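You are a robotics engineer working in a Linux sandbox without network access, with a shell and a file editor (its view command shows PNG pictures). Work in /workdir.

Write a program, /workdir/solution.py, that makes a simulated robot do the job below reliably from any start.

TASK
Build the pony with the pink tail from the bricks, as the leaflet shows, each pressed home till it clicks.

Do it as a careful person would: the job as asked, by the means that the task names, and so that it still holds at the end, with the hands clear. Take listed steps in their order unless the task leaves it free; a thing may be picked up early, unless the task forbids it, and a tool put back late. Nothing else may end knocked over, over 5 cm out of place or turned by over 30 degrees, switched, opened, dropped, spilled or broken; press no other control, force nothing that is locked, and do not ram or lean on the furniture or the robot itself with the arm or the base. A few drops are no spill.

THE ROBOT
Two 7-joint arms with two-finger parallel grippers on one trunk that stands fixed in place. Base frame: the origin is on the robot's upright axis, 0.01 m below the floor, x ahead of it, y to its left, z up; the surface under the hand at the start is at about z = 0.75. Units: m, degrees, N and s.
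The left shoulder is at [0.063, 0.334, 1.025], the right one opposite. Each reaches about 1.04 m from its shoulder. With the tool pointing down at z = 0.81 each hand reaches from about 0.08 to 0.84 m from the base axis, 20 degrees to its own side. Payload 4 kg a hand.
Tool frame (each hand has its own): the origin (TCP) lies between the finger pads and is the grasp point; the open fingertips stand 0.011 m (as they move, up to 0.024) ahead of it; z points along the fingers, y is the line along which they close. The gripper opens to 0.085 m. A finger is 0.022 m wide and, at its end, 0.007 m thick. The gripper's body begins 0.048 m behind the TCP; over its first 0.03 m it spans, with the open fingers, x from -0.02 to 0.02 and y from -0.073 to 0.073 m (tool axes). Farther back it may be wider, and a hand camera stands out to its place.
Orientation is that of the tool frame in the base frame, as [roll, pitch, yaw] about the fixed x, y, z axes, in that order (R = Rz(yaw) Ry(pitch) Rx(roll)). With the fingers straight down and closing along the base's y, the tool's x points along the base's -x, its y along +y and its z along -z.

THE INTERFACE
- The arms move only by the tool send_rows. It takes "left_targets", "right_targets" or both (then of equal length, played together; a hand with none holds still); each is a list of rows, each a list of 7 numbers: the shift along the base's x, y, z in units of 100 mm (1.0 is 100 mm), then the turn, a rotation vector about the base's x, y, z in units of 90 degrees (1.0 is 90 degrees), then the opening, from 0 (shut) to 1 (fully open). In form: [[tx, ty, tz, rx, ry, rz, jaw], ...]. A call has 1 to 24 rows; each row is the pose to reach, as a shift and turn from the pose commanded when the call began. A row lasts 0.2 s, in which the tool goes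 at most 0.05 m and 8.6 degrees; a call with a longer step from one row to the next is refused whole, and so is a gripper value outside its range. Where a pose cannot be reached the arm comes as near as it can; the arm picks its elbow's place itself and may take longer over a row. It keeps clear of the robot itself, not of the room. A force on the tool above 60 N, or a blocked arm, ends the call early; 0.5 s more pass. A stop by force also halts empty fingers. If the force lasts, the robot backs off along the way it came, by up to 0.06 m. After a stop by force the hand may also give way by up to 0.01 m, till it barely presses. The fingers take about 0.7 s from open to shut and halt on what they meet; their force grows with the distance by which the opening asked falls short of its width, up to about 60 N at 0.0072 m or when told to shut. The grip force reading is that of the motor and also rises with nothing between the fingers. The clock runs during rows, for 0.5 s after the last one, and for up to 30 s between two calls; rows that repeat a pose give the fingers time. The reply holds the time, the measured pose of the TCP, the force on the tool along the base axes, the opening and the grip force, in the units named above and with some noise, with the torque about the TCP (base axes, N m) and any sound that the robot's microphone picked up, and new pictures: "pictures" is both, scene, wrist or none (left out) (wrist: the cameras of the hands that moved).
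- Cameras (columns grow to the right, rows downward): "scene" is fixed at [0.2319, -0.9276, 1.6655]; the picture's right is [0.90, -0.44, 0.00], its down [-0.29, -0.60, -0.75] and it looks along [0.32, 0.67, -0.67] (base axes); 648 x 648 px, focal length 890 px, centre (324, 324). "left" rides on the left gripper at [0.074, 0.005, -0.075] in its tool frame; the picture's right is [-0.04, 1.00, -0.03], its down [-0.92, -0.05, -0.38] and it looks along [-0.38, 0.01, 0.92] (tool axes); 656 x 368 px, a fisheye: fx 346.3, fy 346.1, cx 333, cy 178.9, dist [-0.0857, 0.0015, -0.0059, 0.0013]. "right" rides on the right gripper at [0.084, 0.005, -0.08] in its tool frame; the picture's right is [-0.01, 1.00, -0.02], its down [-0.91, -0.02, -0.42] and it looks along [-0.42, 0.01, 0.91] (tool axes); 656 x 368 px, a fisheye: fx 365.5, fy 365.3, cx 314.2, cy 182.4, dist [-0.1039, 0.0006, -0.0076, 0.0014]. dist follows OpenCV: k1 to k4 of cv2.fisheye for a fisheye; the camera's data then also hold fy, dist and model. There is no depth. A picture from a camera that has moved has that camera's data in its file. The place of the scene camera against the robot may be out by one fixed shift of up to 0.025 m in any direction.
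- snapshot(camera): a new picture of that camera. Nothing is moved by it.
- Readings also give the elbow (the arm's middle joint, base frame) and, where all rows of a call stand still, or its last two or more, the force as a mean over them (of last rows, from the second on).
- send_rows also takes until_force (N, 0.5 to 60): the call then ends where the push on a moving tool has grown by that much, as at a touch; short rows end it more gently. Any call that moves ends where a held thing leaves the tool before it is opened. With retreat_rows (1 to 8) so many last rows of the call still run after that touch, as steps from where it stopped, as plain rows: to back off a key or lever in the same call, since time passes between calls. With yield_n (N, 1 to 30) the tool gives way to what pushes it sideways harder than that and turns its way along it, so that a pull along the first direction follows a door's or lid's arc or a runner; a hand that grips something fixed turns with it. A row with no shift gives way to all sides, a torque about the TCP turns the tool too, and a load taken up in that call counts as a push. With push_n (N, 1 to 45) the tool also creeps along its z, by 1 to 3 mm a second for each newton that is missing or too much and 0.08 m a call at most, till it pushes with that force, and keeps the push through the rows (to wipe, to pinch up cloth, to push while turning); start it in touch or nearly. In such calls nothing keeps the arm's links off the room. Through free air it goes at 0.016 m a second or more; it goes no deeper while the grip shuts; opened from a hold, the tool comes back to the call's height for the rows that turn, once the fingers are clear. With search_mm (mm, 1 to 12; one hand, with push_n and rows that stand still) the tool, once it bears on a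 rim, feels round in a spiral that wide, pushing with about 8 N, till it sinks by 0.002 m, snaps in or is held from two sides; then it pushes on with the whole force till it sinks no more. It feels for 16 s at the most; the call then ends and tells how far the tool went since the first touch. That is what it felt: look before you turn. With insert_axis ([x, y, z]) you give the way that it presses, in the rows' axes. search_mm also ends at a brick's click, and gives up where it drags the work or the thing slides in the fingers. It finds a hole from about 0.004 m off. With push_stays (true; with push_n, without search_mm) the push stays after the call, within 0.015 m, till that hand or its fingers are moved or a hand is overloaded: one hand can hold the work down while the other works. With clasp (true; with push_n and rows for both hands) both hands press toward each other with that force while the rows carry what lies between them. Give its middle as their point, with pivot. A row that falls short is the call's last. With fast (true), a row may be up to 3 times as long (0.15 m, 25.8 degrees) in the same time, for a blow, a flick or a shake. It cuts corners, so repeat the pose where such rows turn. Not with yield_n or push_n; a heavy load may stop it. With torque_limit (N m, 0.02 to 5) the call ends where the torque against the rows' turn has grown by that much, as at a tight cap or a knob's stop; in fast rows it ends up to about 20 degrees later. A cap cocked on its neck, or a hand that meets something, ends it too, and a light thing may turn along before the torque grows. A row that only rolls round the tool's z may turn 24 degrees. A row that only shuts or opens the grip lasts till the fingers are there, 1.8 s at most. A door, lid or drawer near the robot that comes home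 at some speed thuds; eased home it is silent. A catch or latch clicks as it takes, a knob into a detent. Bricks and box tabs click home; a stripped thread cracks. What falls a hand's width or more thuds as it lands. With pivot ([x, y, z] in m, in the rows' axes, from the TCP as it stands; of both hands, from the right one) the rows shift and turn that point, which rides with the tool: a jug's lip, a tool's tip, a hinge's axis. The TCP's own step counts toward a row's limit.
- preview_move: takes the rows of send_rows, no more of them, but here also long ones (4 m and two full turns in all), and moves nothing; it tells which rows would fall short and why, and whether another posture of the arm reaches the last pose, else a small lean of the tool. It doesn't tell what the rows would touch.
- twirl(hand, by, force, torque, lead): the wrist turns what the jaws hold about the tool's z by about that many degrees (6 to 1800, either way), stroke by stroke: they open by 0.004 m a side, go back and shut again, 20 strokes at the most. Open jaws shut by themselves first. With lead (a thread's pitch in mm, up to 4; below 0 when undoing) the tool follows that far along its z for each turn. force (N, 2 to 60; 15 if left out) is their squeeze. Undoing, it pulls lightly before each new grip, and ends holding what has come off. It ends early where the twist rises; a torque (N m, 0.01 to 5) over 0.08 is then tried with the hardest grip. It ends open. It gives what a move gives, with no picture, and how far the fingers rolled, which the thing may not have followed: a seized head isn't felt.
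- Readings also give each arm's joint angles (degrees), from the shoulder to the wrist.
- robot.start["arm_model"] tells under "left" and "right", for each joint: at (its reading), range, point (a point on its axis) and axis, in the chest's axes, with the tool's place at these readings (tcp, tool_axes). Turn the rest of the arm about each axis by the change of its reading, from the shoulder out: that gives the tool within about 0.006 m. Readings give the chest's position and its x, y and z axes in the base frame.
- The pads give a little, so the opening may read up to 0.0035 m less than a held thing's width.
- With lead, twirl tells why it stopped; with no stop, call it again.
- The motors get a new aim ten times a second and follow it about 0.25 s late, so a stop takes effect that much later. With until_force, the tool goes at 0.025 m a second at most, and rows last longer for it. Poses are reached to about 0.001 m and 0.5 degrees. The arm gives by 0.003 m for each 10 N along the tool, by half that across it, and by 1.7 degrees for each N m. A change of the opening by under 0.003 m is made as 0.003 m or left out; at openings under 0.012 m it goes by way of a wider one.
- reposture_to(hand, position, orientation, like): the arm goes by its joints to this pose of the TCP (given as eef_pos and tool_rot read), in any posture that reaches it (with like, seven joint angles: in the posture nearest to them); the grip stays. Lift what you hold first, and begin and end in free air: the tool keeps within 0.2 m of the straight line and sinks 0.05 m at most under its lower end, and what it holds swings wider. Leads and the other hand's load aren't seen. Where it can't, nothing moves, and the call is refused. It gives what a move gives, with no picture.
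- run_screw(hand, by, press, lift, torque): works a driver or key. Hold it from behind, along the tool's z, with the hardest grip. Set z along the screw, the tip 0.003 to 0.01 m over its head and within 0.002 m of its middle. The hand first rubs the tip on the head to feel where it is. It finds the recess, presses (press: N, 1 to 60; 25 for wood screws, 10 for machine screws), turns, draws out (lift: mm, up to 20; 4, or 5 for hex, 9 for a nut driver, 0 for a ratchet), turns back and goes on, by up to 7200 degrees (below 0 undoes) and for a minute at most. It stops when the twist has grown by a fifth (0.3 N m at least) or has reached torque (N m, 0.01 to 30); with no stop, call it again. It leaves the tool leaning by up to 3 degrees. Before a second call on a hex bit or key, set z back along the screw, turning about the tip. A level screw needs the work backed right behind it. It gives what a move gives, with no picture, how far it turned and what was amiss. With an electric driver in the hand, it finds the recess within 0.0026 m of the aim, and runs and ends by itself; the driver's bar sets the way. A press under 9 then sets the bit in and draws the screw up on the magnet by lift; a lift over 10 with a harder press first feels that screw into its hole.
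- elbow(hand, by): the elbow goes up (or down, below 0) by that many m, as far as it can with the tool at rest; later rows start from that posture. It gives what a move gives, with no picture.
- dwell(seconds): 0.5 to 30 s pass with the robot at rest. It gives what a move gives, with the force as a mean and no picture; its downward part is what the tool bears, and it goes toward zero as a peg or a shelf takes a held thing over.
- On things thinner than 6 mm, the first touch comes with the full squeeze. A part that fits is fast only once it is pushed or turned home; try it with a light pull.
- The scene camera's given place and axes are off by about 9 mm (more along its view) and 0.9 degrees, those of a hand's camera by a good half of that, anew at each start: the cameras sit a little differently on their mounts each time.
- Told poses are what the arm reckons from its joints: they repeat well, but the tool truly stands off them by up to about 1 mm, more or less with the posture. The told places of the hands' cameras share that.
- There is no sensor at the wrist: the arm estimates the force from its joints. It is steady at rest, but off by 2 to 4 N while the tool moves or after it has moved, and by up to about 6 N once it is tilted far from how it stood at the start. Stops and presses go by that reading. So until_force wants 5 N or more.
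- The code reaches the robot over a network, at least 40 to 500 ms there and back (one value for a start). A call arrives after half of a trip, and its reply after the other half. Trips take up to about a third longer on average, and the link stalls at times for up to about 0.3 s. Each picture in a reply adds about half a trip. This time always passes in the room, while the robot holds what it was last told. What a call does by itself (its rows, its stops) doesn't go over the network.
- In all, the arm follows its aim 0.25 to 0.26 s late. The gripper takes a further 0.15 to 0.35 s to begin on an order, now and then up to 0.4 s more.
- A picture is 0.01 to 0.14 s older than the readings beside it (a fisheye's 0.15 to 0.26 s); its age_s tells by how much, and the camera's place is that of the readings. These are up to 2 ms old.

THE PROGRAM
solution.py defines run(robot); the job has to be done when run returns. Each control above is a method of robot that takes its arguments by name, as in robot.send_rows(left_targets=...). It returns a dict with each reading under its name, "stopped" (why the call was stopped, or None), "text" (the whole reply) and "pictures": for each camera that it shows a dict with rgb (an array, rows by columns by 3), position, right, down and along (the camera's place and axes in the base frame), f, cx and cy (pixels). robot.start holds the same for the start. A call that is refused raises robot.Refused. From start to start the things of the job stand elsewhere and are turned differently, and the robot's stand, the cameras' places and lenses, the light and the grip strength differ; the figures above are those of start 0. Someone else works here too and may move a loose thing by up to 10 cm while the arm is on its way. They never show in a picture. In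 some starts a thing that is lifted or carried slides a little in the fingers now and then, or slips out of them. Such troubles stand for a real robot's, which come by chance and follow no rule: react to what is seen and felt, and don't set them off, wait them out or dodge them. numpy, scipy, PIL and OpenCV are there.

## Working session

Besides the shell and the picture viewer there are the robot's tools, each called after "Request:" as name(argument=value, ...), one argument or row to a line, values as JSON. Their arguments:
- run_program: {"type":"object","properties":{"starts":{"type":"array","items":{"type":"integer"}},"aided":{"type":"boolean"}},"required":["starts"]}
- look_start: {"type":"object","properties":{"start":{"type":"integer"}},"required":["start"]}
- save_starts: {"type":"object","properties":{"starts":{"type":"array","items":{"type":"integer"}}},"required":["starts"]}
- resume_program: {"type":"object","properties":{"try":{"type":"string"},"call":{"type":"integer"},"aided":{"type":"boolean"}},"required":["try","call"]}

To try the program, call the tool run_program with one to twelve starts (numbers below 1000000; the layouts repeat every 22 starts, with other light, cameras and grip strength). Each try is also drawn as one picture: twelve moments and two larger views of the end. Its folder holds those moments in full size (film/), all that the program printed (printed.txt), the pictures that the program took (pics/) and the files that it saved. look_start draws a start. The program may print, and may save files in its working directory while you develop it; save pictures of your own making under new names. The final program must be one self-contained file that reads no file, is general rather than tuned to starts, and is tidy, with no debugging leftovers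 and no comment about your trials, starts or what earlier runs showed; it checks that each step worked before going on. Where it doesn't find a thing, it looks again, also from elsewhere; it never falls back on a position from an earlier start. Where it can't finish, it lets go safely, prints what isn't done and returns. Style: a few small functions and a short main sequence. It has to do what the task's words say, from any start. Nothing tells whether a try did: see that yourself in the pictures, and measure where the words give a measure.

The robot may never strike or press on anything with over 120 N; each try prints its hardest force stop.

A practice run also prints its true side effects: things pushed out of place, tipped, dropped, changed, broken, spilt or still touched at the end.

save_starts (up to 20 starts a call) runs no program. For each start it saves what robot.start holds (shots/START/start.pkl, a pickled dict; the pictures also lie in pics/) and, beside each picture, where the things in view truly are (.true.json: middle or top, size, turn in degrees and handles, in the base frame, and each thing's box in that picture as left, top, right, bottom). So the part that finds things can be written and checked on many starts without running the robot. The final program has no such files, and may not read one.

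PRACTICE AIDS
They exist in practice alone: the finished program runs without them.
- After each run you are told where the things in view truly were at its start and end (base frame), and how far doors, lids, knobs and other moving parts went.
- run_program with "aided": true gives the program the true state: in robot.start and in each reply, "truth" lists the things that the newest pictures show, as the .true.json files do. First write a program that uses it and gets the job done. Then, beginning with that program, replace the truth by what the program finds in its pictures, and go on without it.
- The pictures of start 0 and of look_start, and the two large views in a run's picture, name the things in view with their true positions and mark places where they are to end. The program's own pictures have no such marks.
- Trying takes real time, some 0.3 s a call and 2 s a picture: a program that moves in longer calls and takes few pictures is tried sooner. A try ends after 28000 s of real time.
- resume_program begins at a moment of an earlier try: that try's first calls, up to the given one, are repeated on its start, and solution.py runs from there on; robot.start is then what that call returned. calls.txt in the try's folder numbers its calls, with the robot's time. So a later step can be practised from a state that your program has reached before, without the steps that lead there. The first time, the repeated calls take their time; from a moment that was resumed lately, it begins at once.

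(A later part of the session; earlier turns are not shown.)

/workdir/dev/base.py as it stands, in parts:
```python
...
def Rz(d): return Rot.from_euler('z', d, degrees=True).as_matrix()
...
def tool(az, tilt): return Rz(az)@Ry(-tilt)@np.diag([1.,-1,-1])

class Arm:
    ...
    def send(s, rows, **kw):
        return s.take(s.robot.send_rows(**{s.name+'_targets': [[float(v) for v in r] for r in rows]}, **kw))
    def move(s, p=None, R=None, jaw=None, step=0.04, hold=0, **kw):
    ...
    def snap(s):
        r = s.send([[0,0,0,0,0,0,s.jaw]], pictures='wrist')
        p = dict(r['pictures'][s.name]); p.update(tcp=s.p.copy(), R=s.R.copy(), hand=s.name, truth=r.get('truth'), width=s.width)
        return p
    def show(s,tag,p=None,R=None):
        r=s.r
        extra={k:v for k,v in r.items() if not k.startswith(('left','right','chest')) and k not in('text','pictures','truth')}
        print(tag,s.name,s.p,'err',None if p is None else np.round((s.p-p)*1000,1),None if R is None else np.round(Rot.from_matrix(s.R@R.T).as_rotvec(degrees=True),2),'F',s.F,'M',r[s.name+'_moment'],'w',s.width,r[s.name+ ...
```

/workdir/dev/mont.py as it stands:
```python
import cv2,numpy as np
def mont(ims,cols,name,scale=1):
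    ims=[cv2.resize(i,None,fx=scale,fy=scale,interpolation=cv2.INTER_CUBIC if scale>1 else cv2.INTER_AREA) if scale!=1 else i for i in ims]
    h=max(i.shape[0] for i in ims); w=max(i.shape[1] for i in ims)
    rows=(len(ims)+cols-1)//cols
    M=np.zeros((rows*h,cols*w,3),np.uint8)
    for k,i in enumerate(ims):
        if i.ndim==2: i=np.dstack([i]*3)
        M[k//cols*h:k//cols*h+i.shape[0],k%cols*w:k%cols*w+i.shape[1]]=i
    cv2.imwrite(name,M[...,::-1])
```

View /workdir/v/a.png

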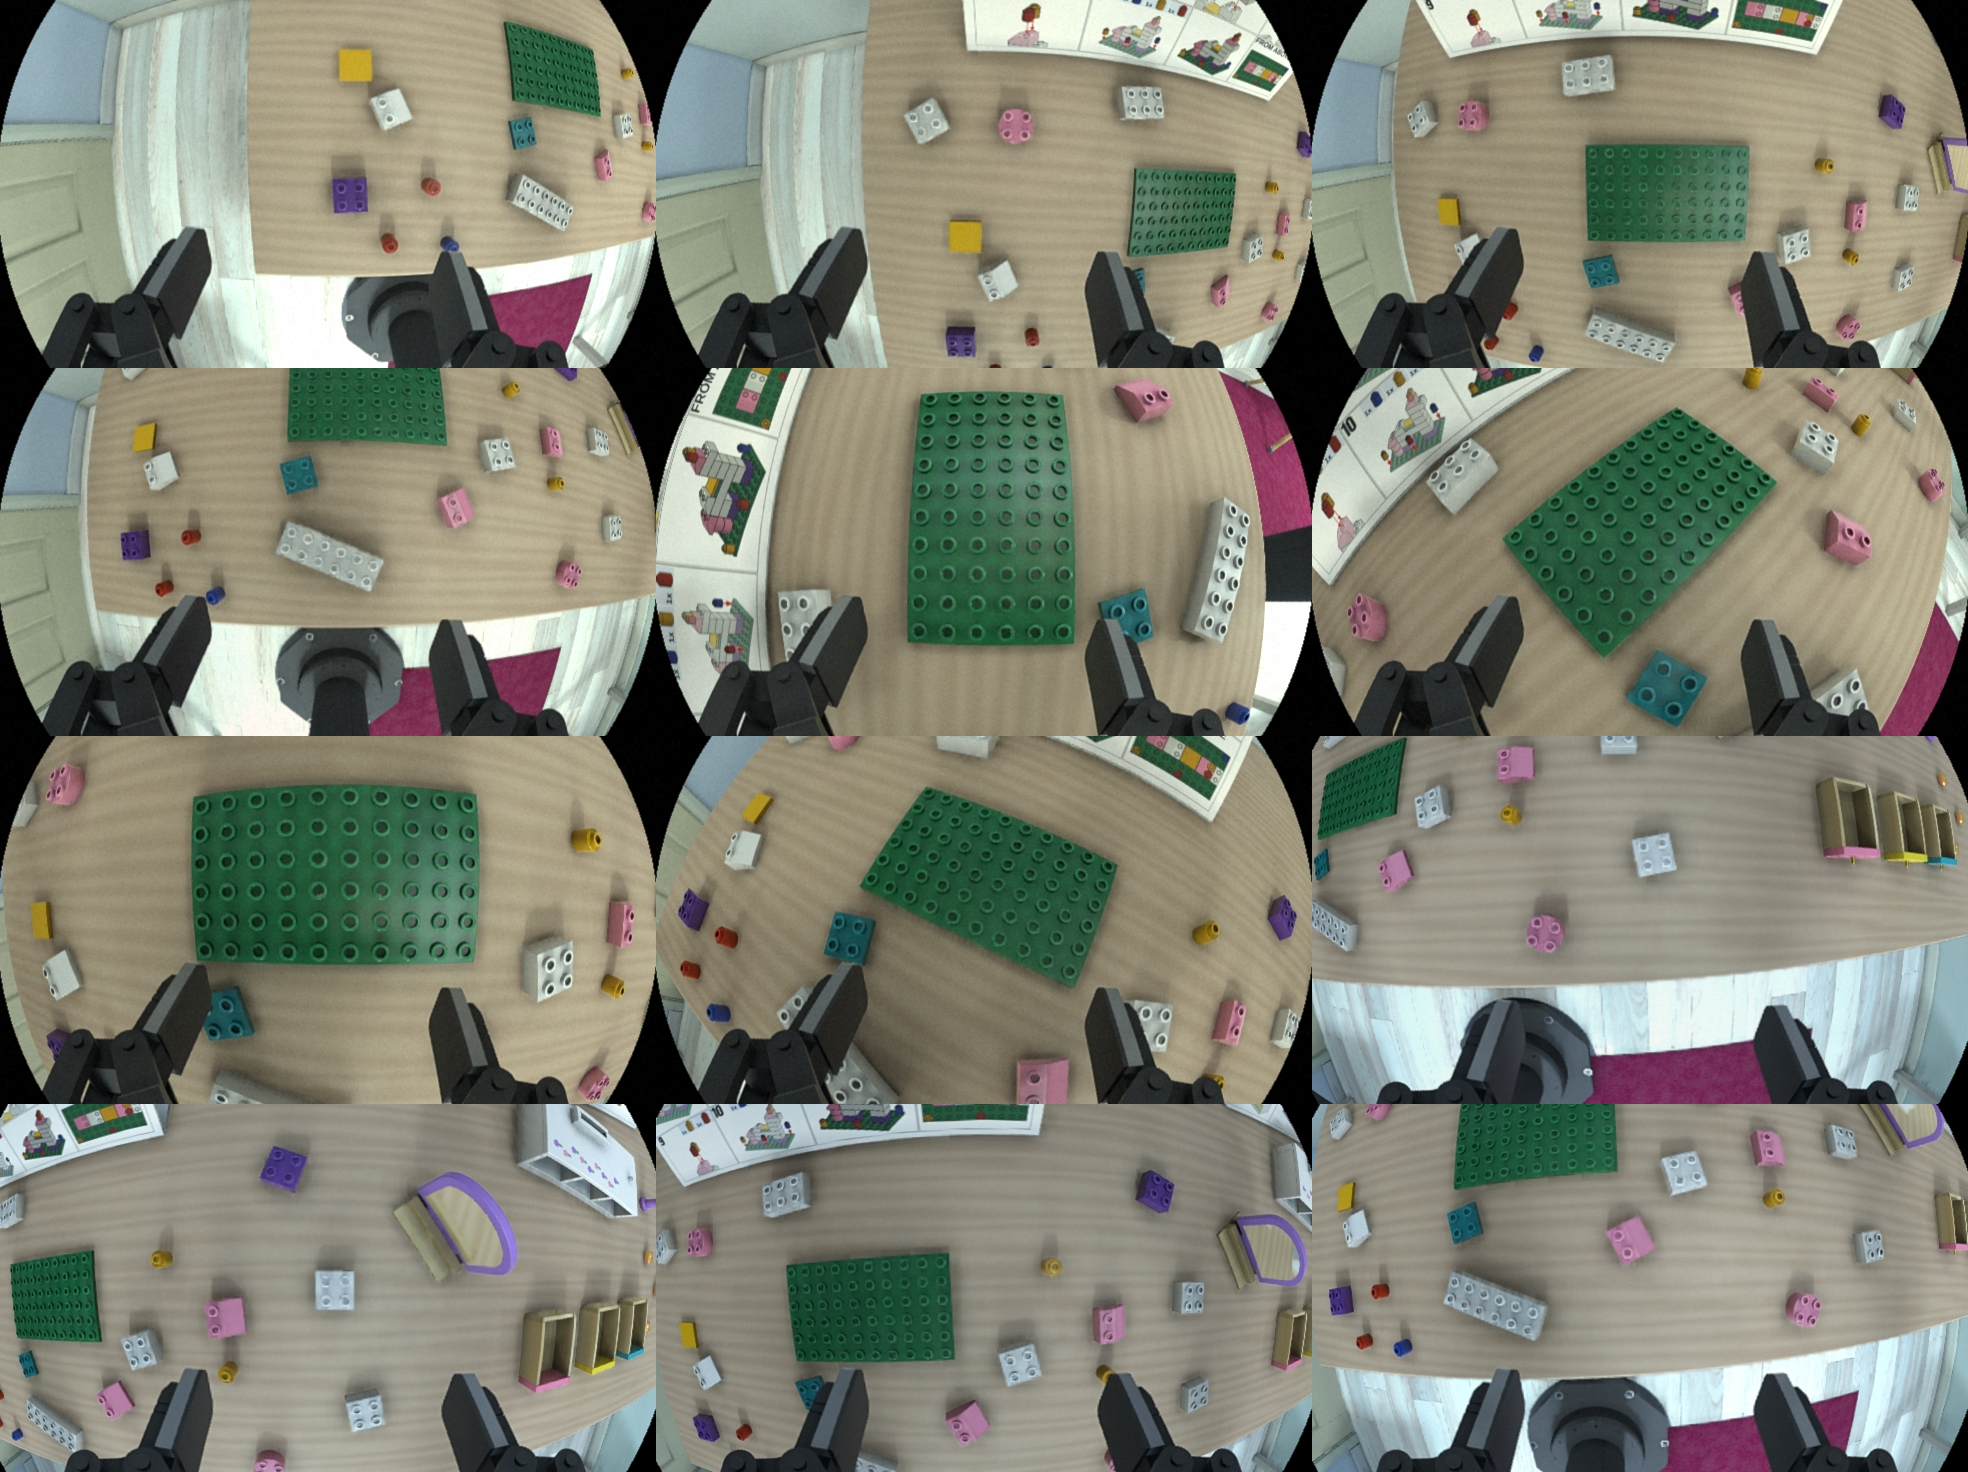

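```bash
cd /workdir
cat dev/base.py > solution.py; cat >> solution.py <<'EOF'
def grip(az,t,low,du=0):
    R=tool(az,t); u=Rz(az)[:,0]
    tip=u*du+np.array([0,0,low+0.011*np.sin(np.radians(t))])
    return R,tip-0.0235*R[:,2]
def run(robot):
    L, a = Arm(robot,'left'), Arm(robot,'right')
    T=robot.start['truth']
    T=T['things'] if isinstance(T,dict) else T
    b=[t for t in T if 'base' in t['name']][0]; c=np.array(b['centre']); z0=0.738; c[2]=z0
    pics=[]
    L.move([0.45,0.36,1.02])
    a.move([0.50,-0.3,1.0],tool(0,0))
    for w in (0.0,0.032):
        a.move([0.56,-0.14,z0+0.032],jaw=w/0.085,hold=3); a.show('above')
        a.move([0.56,-0.14,z0+0.018],step=0.001,until_force=5); a.show('touch'); print(a.p[2]-z0)
        a.send([[0,0,0,0,0,0,a.jaw]]*3); a.show('still')
    a.move([0.56,-0.14,0.85],jaw=1)
    B=Rz(b['yaw'])
    for (xy,az,t,col,z,off,mode) in [((0.677,-0.104),19,30,7.5,0.0064,0,'search'),((0.742,-0.285),3,30,3.5,0.0064,0,'steps'),((0.629,-0.32),14,20,7.5,0.0256,0.0025,'search')]:
        R,o=grip(az,t,0.0055,0.003); p=np.array([*xy,z0])+o
        a.move(p+[0,0,0.05],R,jaw=0.6); pics.append(a.snap())
        a.move(p,R,step=0.02); a.show('at',p,R)
        a.jaw=0; a.send([[0,0,0,0,0,0,0]]); a.show('shut',p,R)
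        a.move(p+[0,0,0.08],R)
        R,o=grip(b['yaw']+180,t,0.0055,0.003); p=c+B@[(col-4.5)*0.016+off,0,z]+o
        a.move(p+[0,0,0.05],R); pics.append(a.snap())
        a.move(p+[0,0,0.006],R,hold=2); a.show('over',p,R); pics.append(a.snap())
        if mode=='search':
            r=a.send([[0,0,0,0,0,0,0]]*5,push_n=40,search_mm=4,insert_axis=[0,0,-1]); a.show('pushed',p,R)
        else:
            for k in range(10):
                a.send([[0,0,-0.015,0,0,0,0]]*3); a.show('step',p,R)
        pics.append(a.snap()); a.show('after',p,R)
        print([t for t in pics[-1]['truth'] if np.linalg.norm(np.array(t['centre'])-c)<0.08])
        a.jaw=0.55; a.send([[0,0,0,0,0,0,a.jaw]]); a.show('open',p,R)
        a.move(p+[0,0,0.08],R); pics.append(a.snap())
    pickle.dump((pics,T),open('pics.pkl','wb'))
    print(' '*3000)
EOF
```

```text
(no output)
```

Request:
run_program(
  starts=[4],
  aided=true,
)

```text
start 4: the program ran to its end; ended at 125 s after 61 calls; force stops 0; side effects: none; picture: runs/005_start4/film.png
truly, at the start (base frame, m): green base plate middle [0.719, 0.037, 0.743], turned -85.0 degrees; purple two-by-two brick middle [0.549, 0.284, 0.75], turned 97.0 degrees; purple two-by-two brick middle [0.845, -0.238, 0.75], turned 71.0 degrees; pink round brick middle [0.786, 0.25, 0.75], turned 92.0 degrees; white two-by-two brick middle [0.742, -0.285, 0.75], turned -87.0 degrees; white two-by-two brick middle [0.677, -0.104, 0.75], turned -71.0 degrees; pink round brick middle [0.559, -0.23, 0.75], turned 76.0 degrees; white two-by-six brick middle [0.556, 0.062, 0.75], turned 72.0 degrees; pink two-by-two sloped brick middle [0.714, -0.191, 0.75], turned -82.0 degrees; white two-by-two sloped brick middle [0.633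, 0.251, 0.75], turned -62.0 degrees; teal two-by-two building plate middle [0.631, 0.098, 0.743], turned 109.0 degrees; white two-by-two brick middle [0.784, 0.334, 0.75], turned 124.0 degrees; yellow two-by-two building tile middle [0.674, 0.289, 0.741], turned -86.0 degrees; white two-by-two brick middle [0.629, -0.32, 0.75], turned 104.0 degrees; white two-by-three brick middle [0.827, 0.123, 0.75], turned -79.0 degrees; pink two-by-two sloped brick middle [0.615, -0.06, 0.75], turned -60.0 degrees
truly, at the end (base frame, m): green base plate middle [0.722, 0.035, 0.743], turned -86.0 degrees; purple two-by-two brick middle [0.549, 0.284, 0.75], turned 97.0 degrees; purple two-by-two brick middle [0.845, -0.238, 0.75], turned 71.0 degrees; pink round brick middle [0.786, 0.25, 0.75], turned 92.0 degrees; white two-by-two brick middle [0.72, 0.054, 0.76], turned 5.0 degrees; white two-by-two brick middle [0.725, -0.011, 0.76], turned 6.0 degrees; pink round brick middle [0.559, -0.23, 0.75], turned 76.0 degrees; white two-by-six brick middle [0.556, 0.062, 0.75], turned 72.0 degrees; pink two-by-two sloped brick middle [0.714, -0.191, 0.75], turned -82.0 degrees; white two-by-two sloped brick middle [0.633, 0.251, 0.75], turned -62.0 degrees; teal two-by-two building plate middle [0.631, 0.098, 0.743], turned 109.0 degrees; white two-by-two brick middle [0.784, 0.334, 0.75], turned 124.0 degrees; yellow two-by-two building tile middle [0.674, 0.289, 0.741], turned -86.0 degrees; white two-by-two brick middle [0.724, -0.014, 0.784], turned -174.0 degrees; white two-by-three brick middle [0.827, 0.123, 0.75], turned -79.0 degrees; pink two-by-two sloped brick middle [0.615, -0.06, 0.75], turned -60.0 degrees
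```

```bash
cd /workdir; d=$(ls -d runs/*start4 | tail -1); cat $d/printed.txt | sed "s/'stopped': None, //; s/ right \[[^]]*\]//; s/  */ /g" | cut -c1-600; python3 -c "
import pickle,sys; sys.path.insert(0,'dev')
from mont import *
P,T=pickle.load(open('$d/pics.pkl','rb'))
mont([p['rgb'][100:,170:490] for p in P],5,'v/a.png',1.2)
"
```

```text
above err None None F [ 0.3 -0.8 -0.6] M [0.22, 0.02, 0.07] w 0.0 37.8 {'clock': 10.1}
touch err None None F [-0.5 -0.2 0.5] M [0.05, -0.1, 0.08] w 0.0 37.1 {'stopped': "stopped in row 12 (right hand): the force on the tool changed by as much as was asked; the commanded pose now lies on the row's line, as far along as the tool got", 'clock': 13.3, 'stopped in row 12 (right hand)': "the force on the tool changed by as much as was asked; the commanded pose now lies on the row's line, as far along as the tool got"}
0.02400000000000002
still err None None F [-0.2 -0.1 0. ] M [0.06, -0.09, 0.09] w 0.0 38.0 {'clock': 14.5}
above err None None F [-0.8 0.4 -0.7] M [0.01, -0.19, -0.05] w 0.032 0.0 {'clock': 16.0}
touch err None None F [-0.8 -1.4 -0.6] M [0.19, -0.05, 0.01] w 0.032 0.1 {'stopped': "stopped in row 12 (right hand): the force on the tool changed by as much as was asked; the commanded pose now lies on the row's line, as far along as the tool got", 'clock': 19.0, 'stopped in row 12 (right hand)': "the force on the tool changed by as much as was asked; the commanded pose now lies on the row's line, as far along as the tool got"}
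0.023600000000000065
still err None None F [-0.6 -1.5 -0.7] M [0.2, -0.05, 0.01] w 0.032 0.2 {'clock': 20.2}
at err [-0.1 -0.1 -0.6] [-0.2 0.04 -0.1 ] F [-0.2 0. -0.8] M [-0.03, -0.15, 0.13] w 0.0512 0.1 {'clock': 25.8}
shut err [-0.4 -0.2 -0.5] [-0.2 0.04 -0.1 ] F [ 0. -0.3 -0.7] M [-0.02, -0.14, 0.15] w 0.0316 71.7 {'clock': 27.8}
over err [-0. -0.1 6. ] [-0.19 -0.1 0.25] F [-1.4 -0.4 -0.5] M [0.12, -0.23, -0.11] w 0.0316 71.3 {'clock': 34.4}
pushed err [ 0.8 -0.6 3.4] [-0.28 -0.29 0.15] F [-0.3 -1.9 7.6] M [-0.09, 0.0, 0.03] w 0.0316 71.7 {'clock': 52.8, 'the right tool went since the first touch': [0.0, -0.0008, 0.0]}
after err [ 0.8 -0.6 3.4] [-0.17 -0.36 0.2 ] F [ 0.6 -1.1 6.9] M [-0.05, -0.04, 0.03] w 0.0316 71.4 {'clock': 53.6}
[{'name': 'green base plate', 'centre': [0.721, 0.035, 0.743], 'size': [0.16, 0.096, 0.011], 'yaw': -86.0, 'tilt': 0, 'foot_top_z': [0.738, 0.749]}, {'name': 'white two-by-two brick', 'centre': [0.724, -0.011, 0.76], 'size': [0.032, 0.032, 0.023], 'yaw': 5.0, 'tilt': 0, 'foot_top_z': [0.749, 0.772]}]
open err [ 0.5 -0.7 3.3] [-0.28 -0.29 0.15] F [ 0.4 0.2 -1.1] M [0.04, -0.04, 0.01] w 0.0472 0.2 {'clock': 55.2}
at err [-0.9 0.4 -0.2] [ 0.08 0.1 -0.05] F [ 1.9 -1.4 -0.6] M [0.16, -0.03, 0.27] w 0.0512 0.0 {'clock': 62.4}
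shut err [-1.1 0.4 0. ] [ 0.08 0.1 -0.05] F [ 1.7 -1.2 -0.3] M [0.09, -0.02, 0.25] w 0.0316 71.9 {'clock': 63.9}
over err [ 0.1 -0.2 5.9] [0.08 0.27 0.45] F [-0.1 0.3 -0.5] M [-0.02, 0.0, -0.03] w 0.0316 71.5 {'clock': 70.5}
step err [ 0.1 -0.2 4.9] [0.08 0.27 0.45] F [0. 0.5 0.7] M [-0.14, 0.04, -0.02] w 0.0316 71.9 {'clock': 72.7}
step err [ 0.1 -0.2 4. ] [0.08 0.18 0.4 ] F [-1.1 -0.8 2. ] M [0.05, -0.1, -0.11] w 0.0316 72.0 {'clock': 74.0}
step err [ 0.2 -0.2 4. ] [0.08 0.18 0.4 ] F [-1.5 -0.9 3.6] M [0.04, -0.1, -0.1] w 0.0316 71.4 {'clock': 75.2}
step err [ 0.6 -0.1 4. ] [0.09 0.1 0.45] F [-2.4 -1. 5.8] M [-0.01, -0.11, -0.14] w 0.0316 71.4 {'clock': 76.5}
step err [1.4 0.2 4. ] [0.19 0.1 0.35] F [-2. -1.3 6.3] M [0.05, -0.03, -0.11] w 0.0316 72.0 {'clock': 77.7}
step err [1.6 0.3 4. ] [0.19 0.1 0.35] F [-2.1 -1.5 8.4] M [0.02, 0.01, -0.11] w 0.0316 72.3 {'clock': 79.0}
step err [1.6 0.3 4. ] [0.2 0.02 0.3 ] F [-0.6 -0.9 9.1] M [0.03, 0.07, -0.1] w 0.0316 71.7 {'clock': 80.2}
step err [1.6 0.3 4. ] [0.3 0.03 0.3 ] F [-1.4 -1.4 11.4] M [0.0, 0.11, -0.1] w 0.0316 71.9 {'clock': 81.5}
step err [1.6 0.3 4. ] [0.3 0.03 0.3 ] F [-1.9 -1.7 12.6] M [0.0, 0.13, -0.1] w 0.0316 71.6 {'clock': 82.7}
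step err [1.6 0.4 4. ] [ 0.02 -0.17 0.2 ] F [-1.9 -2.9 15. ] M [0.05, 0.23, -0.05] w 0.0316 72.0 {'clock': 84.0}
after err [1.6 0.5 4. ] [ 0.02 -0.17 0.2 ] F [-1.9 -2.9 15.1] M [0.05, 0.23, -0.05] w 0.0316 72.0 {'clock': 84.8}
[{'name': 'green base plate', 'centre': [0.722, 0.036, 0.743], 'size': [0.16, 0.096, 0.011], 'yaw': -86.0, 'tilt': 0, 'foot_top_z': [0.738, 0.749]}, {'name': 'white two-by-two brick', 'centre': [0.719, 0.054, 0.76], 'size': [0.032, 0.032, 0.023], 'yaw': 5.0, 'tilt': 0, 'foot_top_z': [0.749, 0.772]}, {'name': 'white two-by-two brick', 'centre': [0.725, -0.01, 0.76], 'size': [0.032, 0.032, 0.023], 'yaw': 5.0, 'tilt': 0, 'foot_top_z': [0.749, 0.772]}]
open err [1.3 0.1 3.8] [ 0.02 -0.17 0.2 ] F [-0.1 -0.7 0.1] M [0.05, 0.03, -0.05] w 0.0472 0.0 {'clock': 86.8}
at err [-0.1 0.6 -0.6] [ 0.05 -0.19 -0.4 ] F [ 1.6 -0.6 -0.8] M [0.12, 0.09, 0.11] w 0.0512 0.0 {'clock': 94.1}
shut err [-0.2 0.3 -0.6] [ 0.05 -0.19 -0.4 ] F [ 1.6 -0.7 -0.6] M [0.12, 0.09, 0.11] w 0.0316 71.6 {'clock': 95.5}
over err [ 0.5 -0.4 7.7] [0. 0. 0.2] F [ 0. -1.2 2.1] M [0.08, -0.02, -0.04] w 0.0316 71.9 {'clock': 102.1}
pushed err [ 0.8 -1. 7.7] [ 0.12 -0.18 0.63] F [-0.1 -1.7 6.9] M [0.31, -0.06, -0.21] w 0.0316 71.7 {'clock': 120.4, 'the right tool went since the first touch': [0.0, -0.0008, 0.0]}
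after err [ 0.8 -1. 7.7] [ 0.22 -0.17 0.63] F [-0.4 -2.1 7.5] M [0.3, -0.05, -0.2] w 0.0316 71.7 {'clock': 121.2}
[{'name': 'green base plate', 'centre': [0.722, 0.035, 0.743], 'size': [0.16, 0.096, 0.011], 'yaw': -86.0, 'tilt': 0, 'foot_top_z': [0.738, 0.749]}, {'name': 'white two-by-two brick', 'centre': [0.72, 0.054, 0.76], 'size': [0.032, 0.032, 0.023], 'yaw': 5.0, 'tilt': 1, 'foot_top_z': [0.748, 0.772]}, {'name': 'white two-by-two brick', 'centre': [0.725, -0.011, 0.76], 'size': [0.032, 0.032, 0.023], 'yaw': 6.0, 'tilt': 0, 'foot_top_z': [0.749, 0.772]}, {'name': 'white two-by-two brick', 'centre': [0.724, -0.014, 0.784], 'size': [0.032, 0.032, 0.023], 'yaw': -174.0, 'tilt': 0, 'foot_top_z': [0.772,
open err [ 0.7 -1.1 7.5] [ 0.22 -0.17 0.63] F [-0.7 -1.8 -0.7] M [0.23, -0.06, -0.19] w 0.0472 0.1 {'clock': 123.0}
 
```

View /workdir/v/a.png

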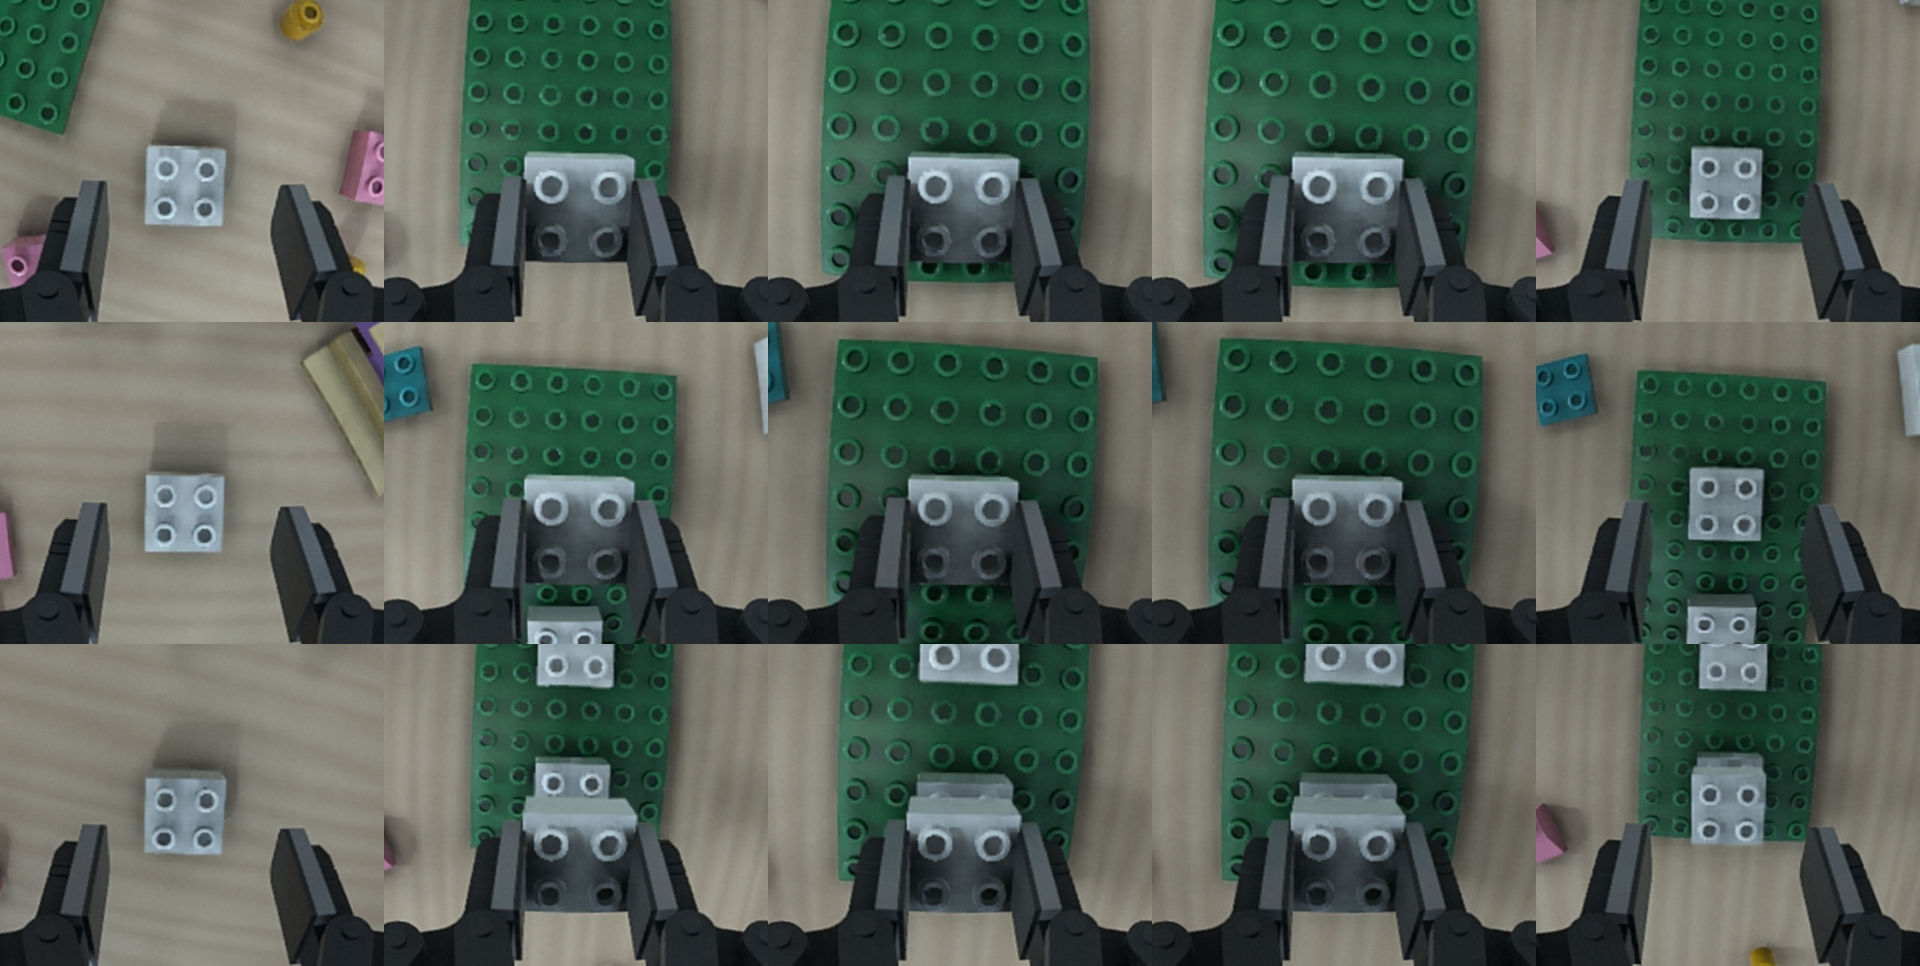

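```bash
cd /workdir && d=runs/005_start4; python3 -c "
import pickle,sys; sys.path.insert(0,'dev')
from mont import *
P,T=pickle.load(open('$d/pics.pkl','rb'))
Q,T=pickle.load(open('runs/004_start4/pics.pkl','rb'))
mont([P[2]['rgb'][180:330,250:410],Q[4]['rgb'][100:250,250:410],Q[6]['rgb'][140:290,470:630]],3,'v/a.png',4)
"
cat dev/base.py > solution.py; cat >> solution.py <<'EOF'
def grip(az,t,low,du=0):
    R=tool(az,t); u=Rz(az)[:,0]
    tip=u*du+np.array([0,0,low+0.011*np.sin(np.radians(t))])
    return R,tip-0.0235*R[:,2]
def run(robot):
    L, a = Arm(robot,'left'), Arm(robot,'right')
    T=robot.start['truth']
    pics=[]; z0=0.738
    L.move([0.45,0.36,1.02])
    a.move([0.56,-0.14,0.88],tool(0,20),jaw=1)
    for (xy,az,t,col,z,off,mode) in [((0.677,-0.104),19,30,1.5,0.0064,0,'push'),((0.742,-0.285),3,30,4.5,0.0064,0,'steps'),((0.629,-0.32),14,20,7.5,0.0064,0.001,'push')]:
        R,o=grip(az,t,0.0055,0.003); p=np.array([*xy,z0])+o
        a.move(p+[0,0,0.05],R,jaw=0.6); pics.append(a.snap())
        a.move(p,R,step=0.02); a.show('at',p,R)
        a.jaw=0; a.send([[0,0,0,0,0,0,0]]); a.show('shut',p,R)
        a.move(p+[0,0,0.08],R)
        b=[t for t in pics[-1]['truth'] if 'base' in t['name']][0]; c=np.array(b['centre']); c[2]=z0; B=Rz(b['yaw'])
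        R,o=grip(b['yaw']+180,t,0.0055,0.003); p=c+B@[(col-4.5)*0.016+off,0,z]+o
        a.move(p+[0,0,0.05],R); pics.append(a.snap())
        a.move(p+[0,0,0.006],R,hold=2); a.show('over',p,R); pics.append(a.snap())
        if mode=='push':
            for f in (10,20,30,45):
                r=a.send([[0,0,0,0,0,0,0]]*10,push_n=f,insert_axis=[0,0,-1]); a.show('pushed %d'%f,p,R)
        else:
            for k in range(7):
                a.send([[0,0,-0.04,0,0,0,0]]*3); a.show('step',p,R)
        pics.append(a.snap()); a.show('after',p,R)
        print([(t['centre'],t['yaw'],t['tilt'],t['foot_top_z']) for t in pics[-1]['truth'] if np.linalg.norm(np.array(t['centre'])-c)<0.08])
        a.jaw=0.55; a.send([[0,0,0,0,0,0,a.jaw]]); a.show('open',p,R)
        a.move(p+[0,0,0.08],R); pics.append(a.snap())
    pickle.dump((pics,T),open('pics.pkl','wb'))
    print(' '*3000)
EOF
```

```text
(no output)
```

View /workdir/v/a.png

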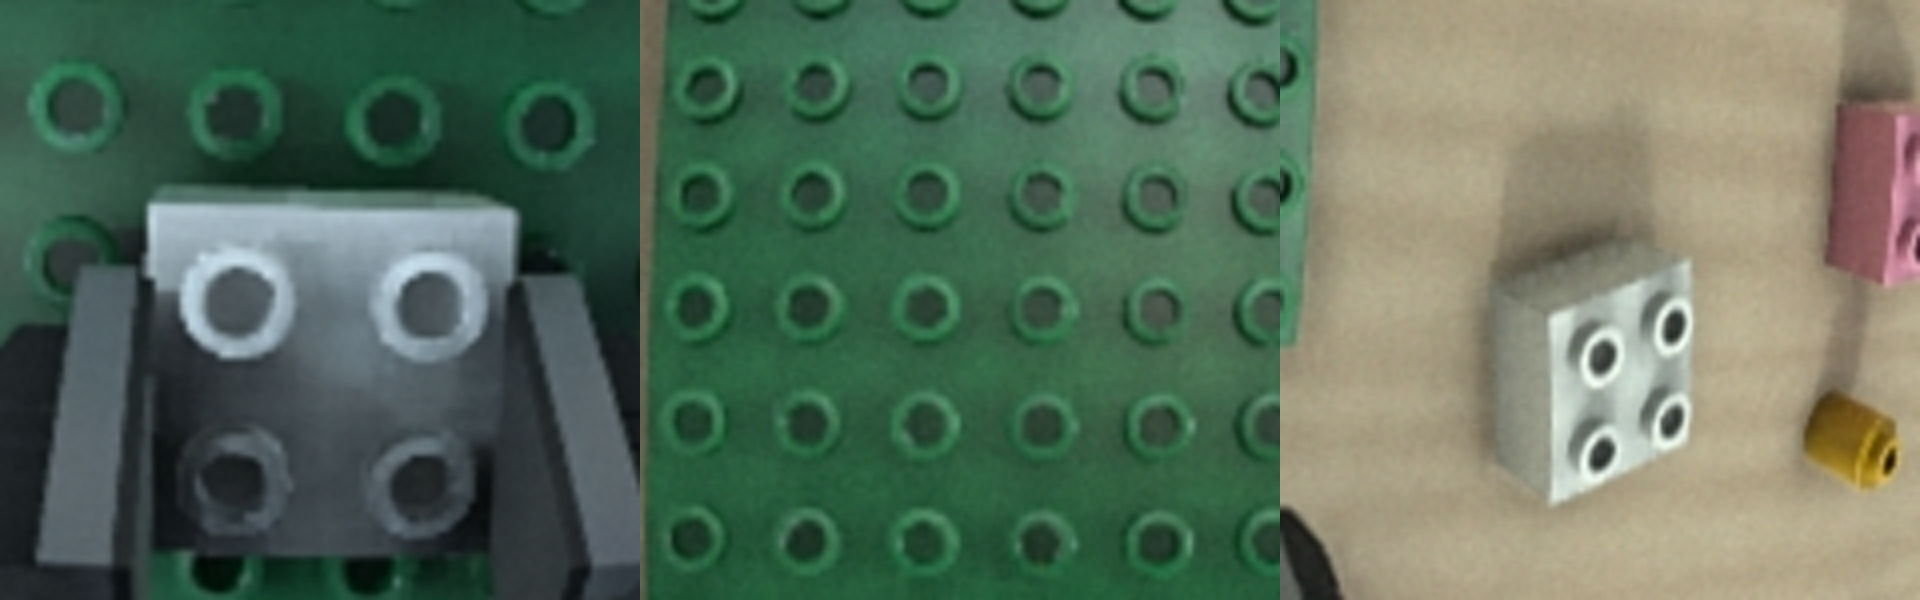

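Request:
run_program(
  starts=[4],
  aided=true,
)

```text
start 4: the program ran to its end; ended at 100 s after 57 calls; force stops 0; side effects: none; picture: runs/006_start4/film.png
truly, at the start (base frame, m): green base plate middle [0.719, 0.037, 0.743], turned -85.0 degrees; purple two-by-two brick middle [0.549, 0.284, 0.75], turned 97.0 degrees; purple two-by-two brick middle [0.845, -0.238, 0.75], turned 71.0 degrees; pink round brick middle [0.786, 0.25, 0.75], turned 92.0 degrees; white two-by-two brick middle [0.742, -0.285, 0.75], turned -87.0 degrees; white two-by-two brick middle [0.677, -0.104, 0.75], turned -71.0 degrees; pink round brick middle [0.559, -0.23, 0.75], turned 76.0 degrees; white two-by-six brick middle [0.556, 0.062, 0.75], turned 72.0 degrees; pink two-by-two sloped brick middle [0.714, -0.191, 0.75], turned -82.0 degrees; white two-by-two sloped brick middle [0.633, 0.251, 0.75], turned -62.0 degrees; teal two-by-two building plate middle [0.631, 0.098, 0.743], turned 109.0 degrees; white two-by-two brick middle [0.784, 0.334, 0.75], turned 124.0 degrees; yellow two-by-two building tile middle [0.674, 0.289, 0.741], turned -86.0 degrees; white two-by-two brick middle [0.629, -0.32, 0.75], turned 104.0 degrees; white two-by-three brick middle [0.827, 0.123, 0.75], turned -79.0 degrees; pink two-by-two sloped brick middle [0.615, -0.06, 0.75], turned -60.0 degrees
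truly, at the end (base frame, m): green base plate middle [0.731, 0.043, 0.743], turned -85.0 degrees; purple two-by-two brick middle [0.549, 0.284, 0.75], turned 97.0 degrees; purple two-by-two brick middle [0.845, -0.238, 0.75], turned 71.0 degrees; pink round brick middle [0.786, 0.25, 0.75], turned 92.0 degrees; white two-by-two brick middle [0.731, 0.043, 0.756], turned 5.0 degrees; white two-by-two brick middle [0.727, 0.091, 0.756], turned 5.0 degrees; pink round brick middle [0.559, -0.23, 0.75], turned 76.0 degrees; white two-by-six brick middle [0.556, 0.062, 0.75], turned 72.0 degrees; pink two-by-two sloped brick middle [0.714, -0.191, 0.75], turned -82.0 degrees; white two-by-two sloped brick middle [0.633, 0.251, 0.75], turned -62.0 degrees; teal two-by-two building plate middle [0.631, 0.098, 0.743], turned 109.0 degrees; white two-by-two brick middle [0.784, 0.334, 0.75], turned 124.0 degrees; yellow two-by-two building tile middle [0.674, 0.289, 0.741], turned -86.0 degrees; white two-by-two brick middle [0.737, -0.007, 0.76], turned -175.0 degrees; white two-by-three brick middle [0.827, 0.123, 0.75], turned -79.0 degrees; pink two-by-two sloped brick middle [0.615, -0.06, 0.75], turned -60.0 degrees
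```

```bash
cd /workdir; d=$(ls -d runs/*start4 | tail -1); cat $d/printed.txt | sed "s/'stopped': None, //; s/ right \[[^]]*\]//; s/  */ /g" | cut -c1-400
```

```text
at err [ 1. -0.4 0.8] [ 0.05 0.12 -0.15] F [ 0.2 -0.3 -1.3] M [0.0, -0.06, 0.14] w 0.0512 0.0 {'clock': 13.0}
shut err [1. 0. 1.] [-0.31 0.1 -0.15] F [0.3 1.3 1. ] M [-0.23, 0.05, -0.02] w 0.0316 71.9 {'clock': 14.4}
over err [-0.1 -0. 5.7] [ 0.09 0.09 -0.05] F [-0.1 1.5 -0.3] M [-0.06, -0.09, -0.03] w 0.0316 72.2 {'clock': 22.3}
pushed 10 err [1.4 0.5 3.7] [ 0.54 -0.47 -0.1 ] F [-1.5 -2.1 9. ] M [0.33, -0.04, -0.03] w 0.0316 71.7 {'clock': 25.9}
pushed 20 err [2.6 1.1 1.1] [ 0.53 -0.3 -0.1 ] F [-2.1 -1.9 20.9] M [-0.28, 0.5, 0.02] w 0.0316 70.8 {'clock': 28.6, 'heard': 'click'}
pushed 30 err [3. 1.6 0.9] [ 0.52 -0.21 -0.15] F [-3.9 -2.6 30.5] M [-0.53, 0.77, 0.09] w 0.0316 72.2 {'clock': 31.2}
pushed 45 err [5.7 1.8 0.6] [ 0.93 -0.27 -0.3 ] F [-0.2 -1. 0.7] M [0.17, 0.13, 0.05] w 0.0316 72.3 {'stopped': 'stopped in row 10 (right hand): the arm was blocked; the commanded pose is now the measured one', 'clock': 34.4, 'stops so far': 1, 'stopped in row 10 (right hand)': 'the arm was blocked; the commanded pose is now the measured one'}
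after err [5.7 2. 0.6] [ 0.93 -0.27 -0.3 ] F [ 0. -0.6 1.7] M [-0.04, 0.1, 0.07] w 0.0316 72.2 {'clock': 35.2, 'stops so far': 1}
[([0.724, 0.039, 0.743], -85.0, 0, [0.738, 0.749]), ([0.721, 0.087, 0.756], 5.0, 0, [0.745, 0.768])]
open err [ 5.4 2.1 -0.5] [ 0.93 -0.27 -0.3 ] F [ 0. -1.1 0.8] M [0.14, 0.02, -0.04] w 0.0472 0.0 {'clock': 36.7, 'stops so far': 1}
at err [-0.6 0.7 -0.2] [ 0.18 -0.09 -0.1 ] F [ 1.1 -0.6 -0.6] M [-0.01, 0.06, 0.09] w 0.0512 0.0 {'clock': 44.4, 'stops so far': 1}
shut err [-0.9 0.7 -0.1] [ 0.17 0.01 -0.1 ] F [ 1.1 -0.2 -0.2] M [-0.01, 0.1, 0.07] w 0.0316 71.8 {'clock': 46.4, 'stops so far': 1}
over err [-0.4 -0.1 5.6] [-0.09 -0.1 0.05] F [-0.2 -0.4 0. ] M [-0.05, -0.09, -0.08] w 0.0316 72.0 {'clock': 53.3, 'stops so far': 1}
step err [0.2 0.1 3.2] [-0.08 -0.18 0.1 ] F [ 0.5 -1.1 2.7] M [0.07, 0.05, 0.13] w 0.0316 71.4 {'clock': 55.4, 'stops so far': 1}
step err [0.2 0.1 3.1] [ 0.12 -0.25 0.05] F [-0.1 -1.9 6.2] M [0.1, 0.07, 0.13] w 0.0316 71.1 {'clock': 56.7, 'stops so far': 1}
step err [0.7 0.4 2.9] [ 0.33 -0.32 0.1 ] F [-1.2 -1.6 10.2] M [0.05, 0.1, 0.12] w 0.0316 71.4 {'clock': 57.9, 'stops so far': 1}
step err [1.5 0.8 0.2] [ 0.33 -0.32 0.1 ] F [ 0.5 1.1 10.9] M [0.03, 0.19, 0.09] w 0.0316 71.1 {'clock': 59.2, 'stops so far': 1}
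step err [1.7 0.9 0.1] [ 0.22 -0.24 0.05] F [-1. -0.6 16.8] M [-0.27, 0.57, 0.14] w 0.0316 71.9 {'clock': 60.4, 'heard': 'click', 'stops so far': 1}
step err [1.9 1. 0.1] [ 0.31 -0.15 0.1 ] F [-1.3 0. 20. ] M [-0.31, 0.61, 0.21] w 0.0316 71.5 {'clock': 61.7, 'stops so far': 1}
step err [1.9 1. 0.1] [ 0.31 -0.15 -0. ] F [-3.1 -2.2 25.8] M [-0.23, 0.63, 0.03] w 0.0316 71.3 {'clock': 62.9, 'stops so far': 1}
after err [1.9 1. 0.1] [ 0.31 -0.15 -0. ] F [-2.3 -0.5 23.7] M [-0.11, 0.46, 0.09] w 0.0316 72.0 {'clock': 63.8, 'stops so far': 1}
[([0.726, 0.041, 0.743], -85.0, 0, [0.738, 0.749]), ([0.726, 0.041, 0.756], 5.0, 0, [0.745, 0.768]), ([0.722, 0.089, 0.756], 5.0, 0, [0.745, 0.768])]
open err [ 1.7 0.5 -0.1] [ 0.31 -0.06 0.05] F [-1. 0.1 -0.1] M [0.02, -0.12, -0.02] w 0.0472 0.1 {'clock': 66.4, 'stops so far': 1}
at err [ 0.6 -1.1 -0.2] [0.34 0.19 0.14] F [ 0.8 0.2 -1.5] M [-0.02, -0.03, 0.12] w 0.0512 0.0 {'clock': 75.2, 'stops so far': 1}
shut err [ 0.4 -1.1 -0.1] [0.34 0.19 0.14] F [ 0.7 0.1 -1.3] M [-0.01, -0.02, 0.13] w 0.032 71.8 {'clock': 77.0, 'stops so far': 1}
over err [0.6 0. 6. ] [-0.22 0.17 0.17] F [ 0.5 -1.1 -0.3] M [0.16, 0.01, -0.02] w 0.032 71.7 {'clock': 83.8, 'stops so far': 1}
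pushed 10 err [1.1 0.2 4. ] [-0.11 0.08 0.13] F [-1.4 -0.4 9.5] M [-0.11, 0.09, -0.09] w 0.032 72.0 {'clock': 87.4, 'stops so far': 1}
pushed 20 err [2.5 0.8 3.9] [ 0. 0. -0.] F [-3. -1.8 19.7] M [-0.2, 0.33, -0.05] w 0.0316 71.7 {'clock': 90.0, 'stops so far': 1}
pushed 30 err [3. 1. 3.9] [ 0.3 0.03 -0. ] F [-4.9 -2.2 29.6] M [-0.24, 0.51, -0.06] w 0.0316 71.9 {'clock': 92.7, 'stops so far': 1}
pushed 45 err [6.6 2. 3.4] [ 0.93 -0.29 -0.04] F [ 0.8 -1.5 1.9] M [0.15, 0.12, 0.09] w 0.0316 72.3 {'stopped': 'stopped in row 10 (right hand): the arm was blocked; the commanded pose is now the measured one', 'clock': 95.8, 'stops so far': 2, 'stopped in row 10 (right hand)': 'the arm was blocked; the commanded pose is now the measured one'}
after err [6.8 2.3 3.4] [ 0.83 -0.3 -0.04] F [ 0.8 -1.5 2.8] M [0.2, 0.04, 0.08] w 0.0316 71.8 {'clock': 96.7, 'stops so far': 2}
[([0.731, 0.043, 0.743], -85.0, 0, [0.738, 0.749]), ([0.731, 0.043, 0.756], 5.0, 0, [0.745, 0.768]), ([0.727, 0.091, 0.756], 5.0, 0, [0.745, 0.768]), ([0.737, -0.007, 0.76], -175.0, 0, [0.749, 0.772])]
open err [6.8 2.4 2.5] [ 0.83 -0.3 -0.04] F [ 0.2 -1.4 -1.7] M [0.26, -0.09, -0.03] w 0.0472 0.1 {'clock': 98.0, 'stops so far': 2}
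 
```

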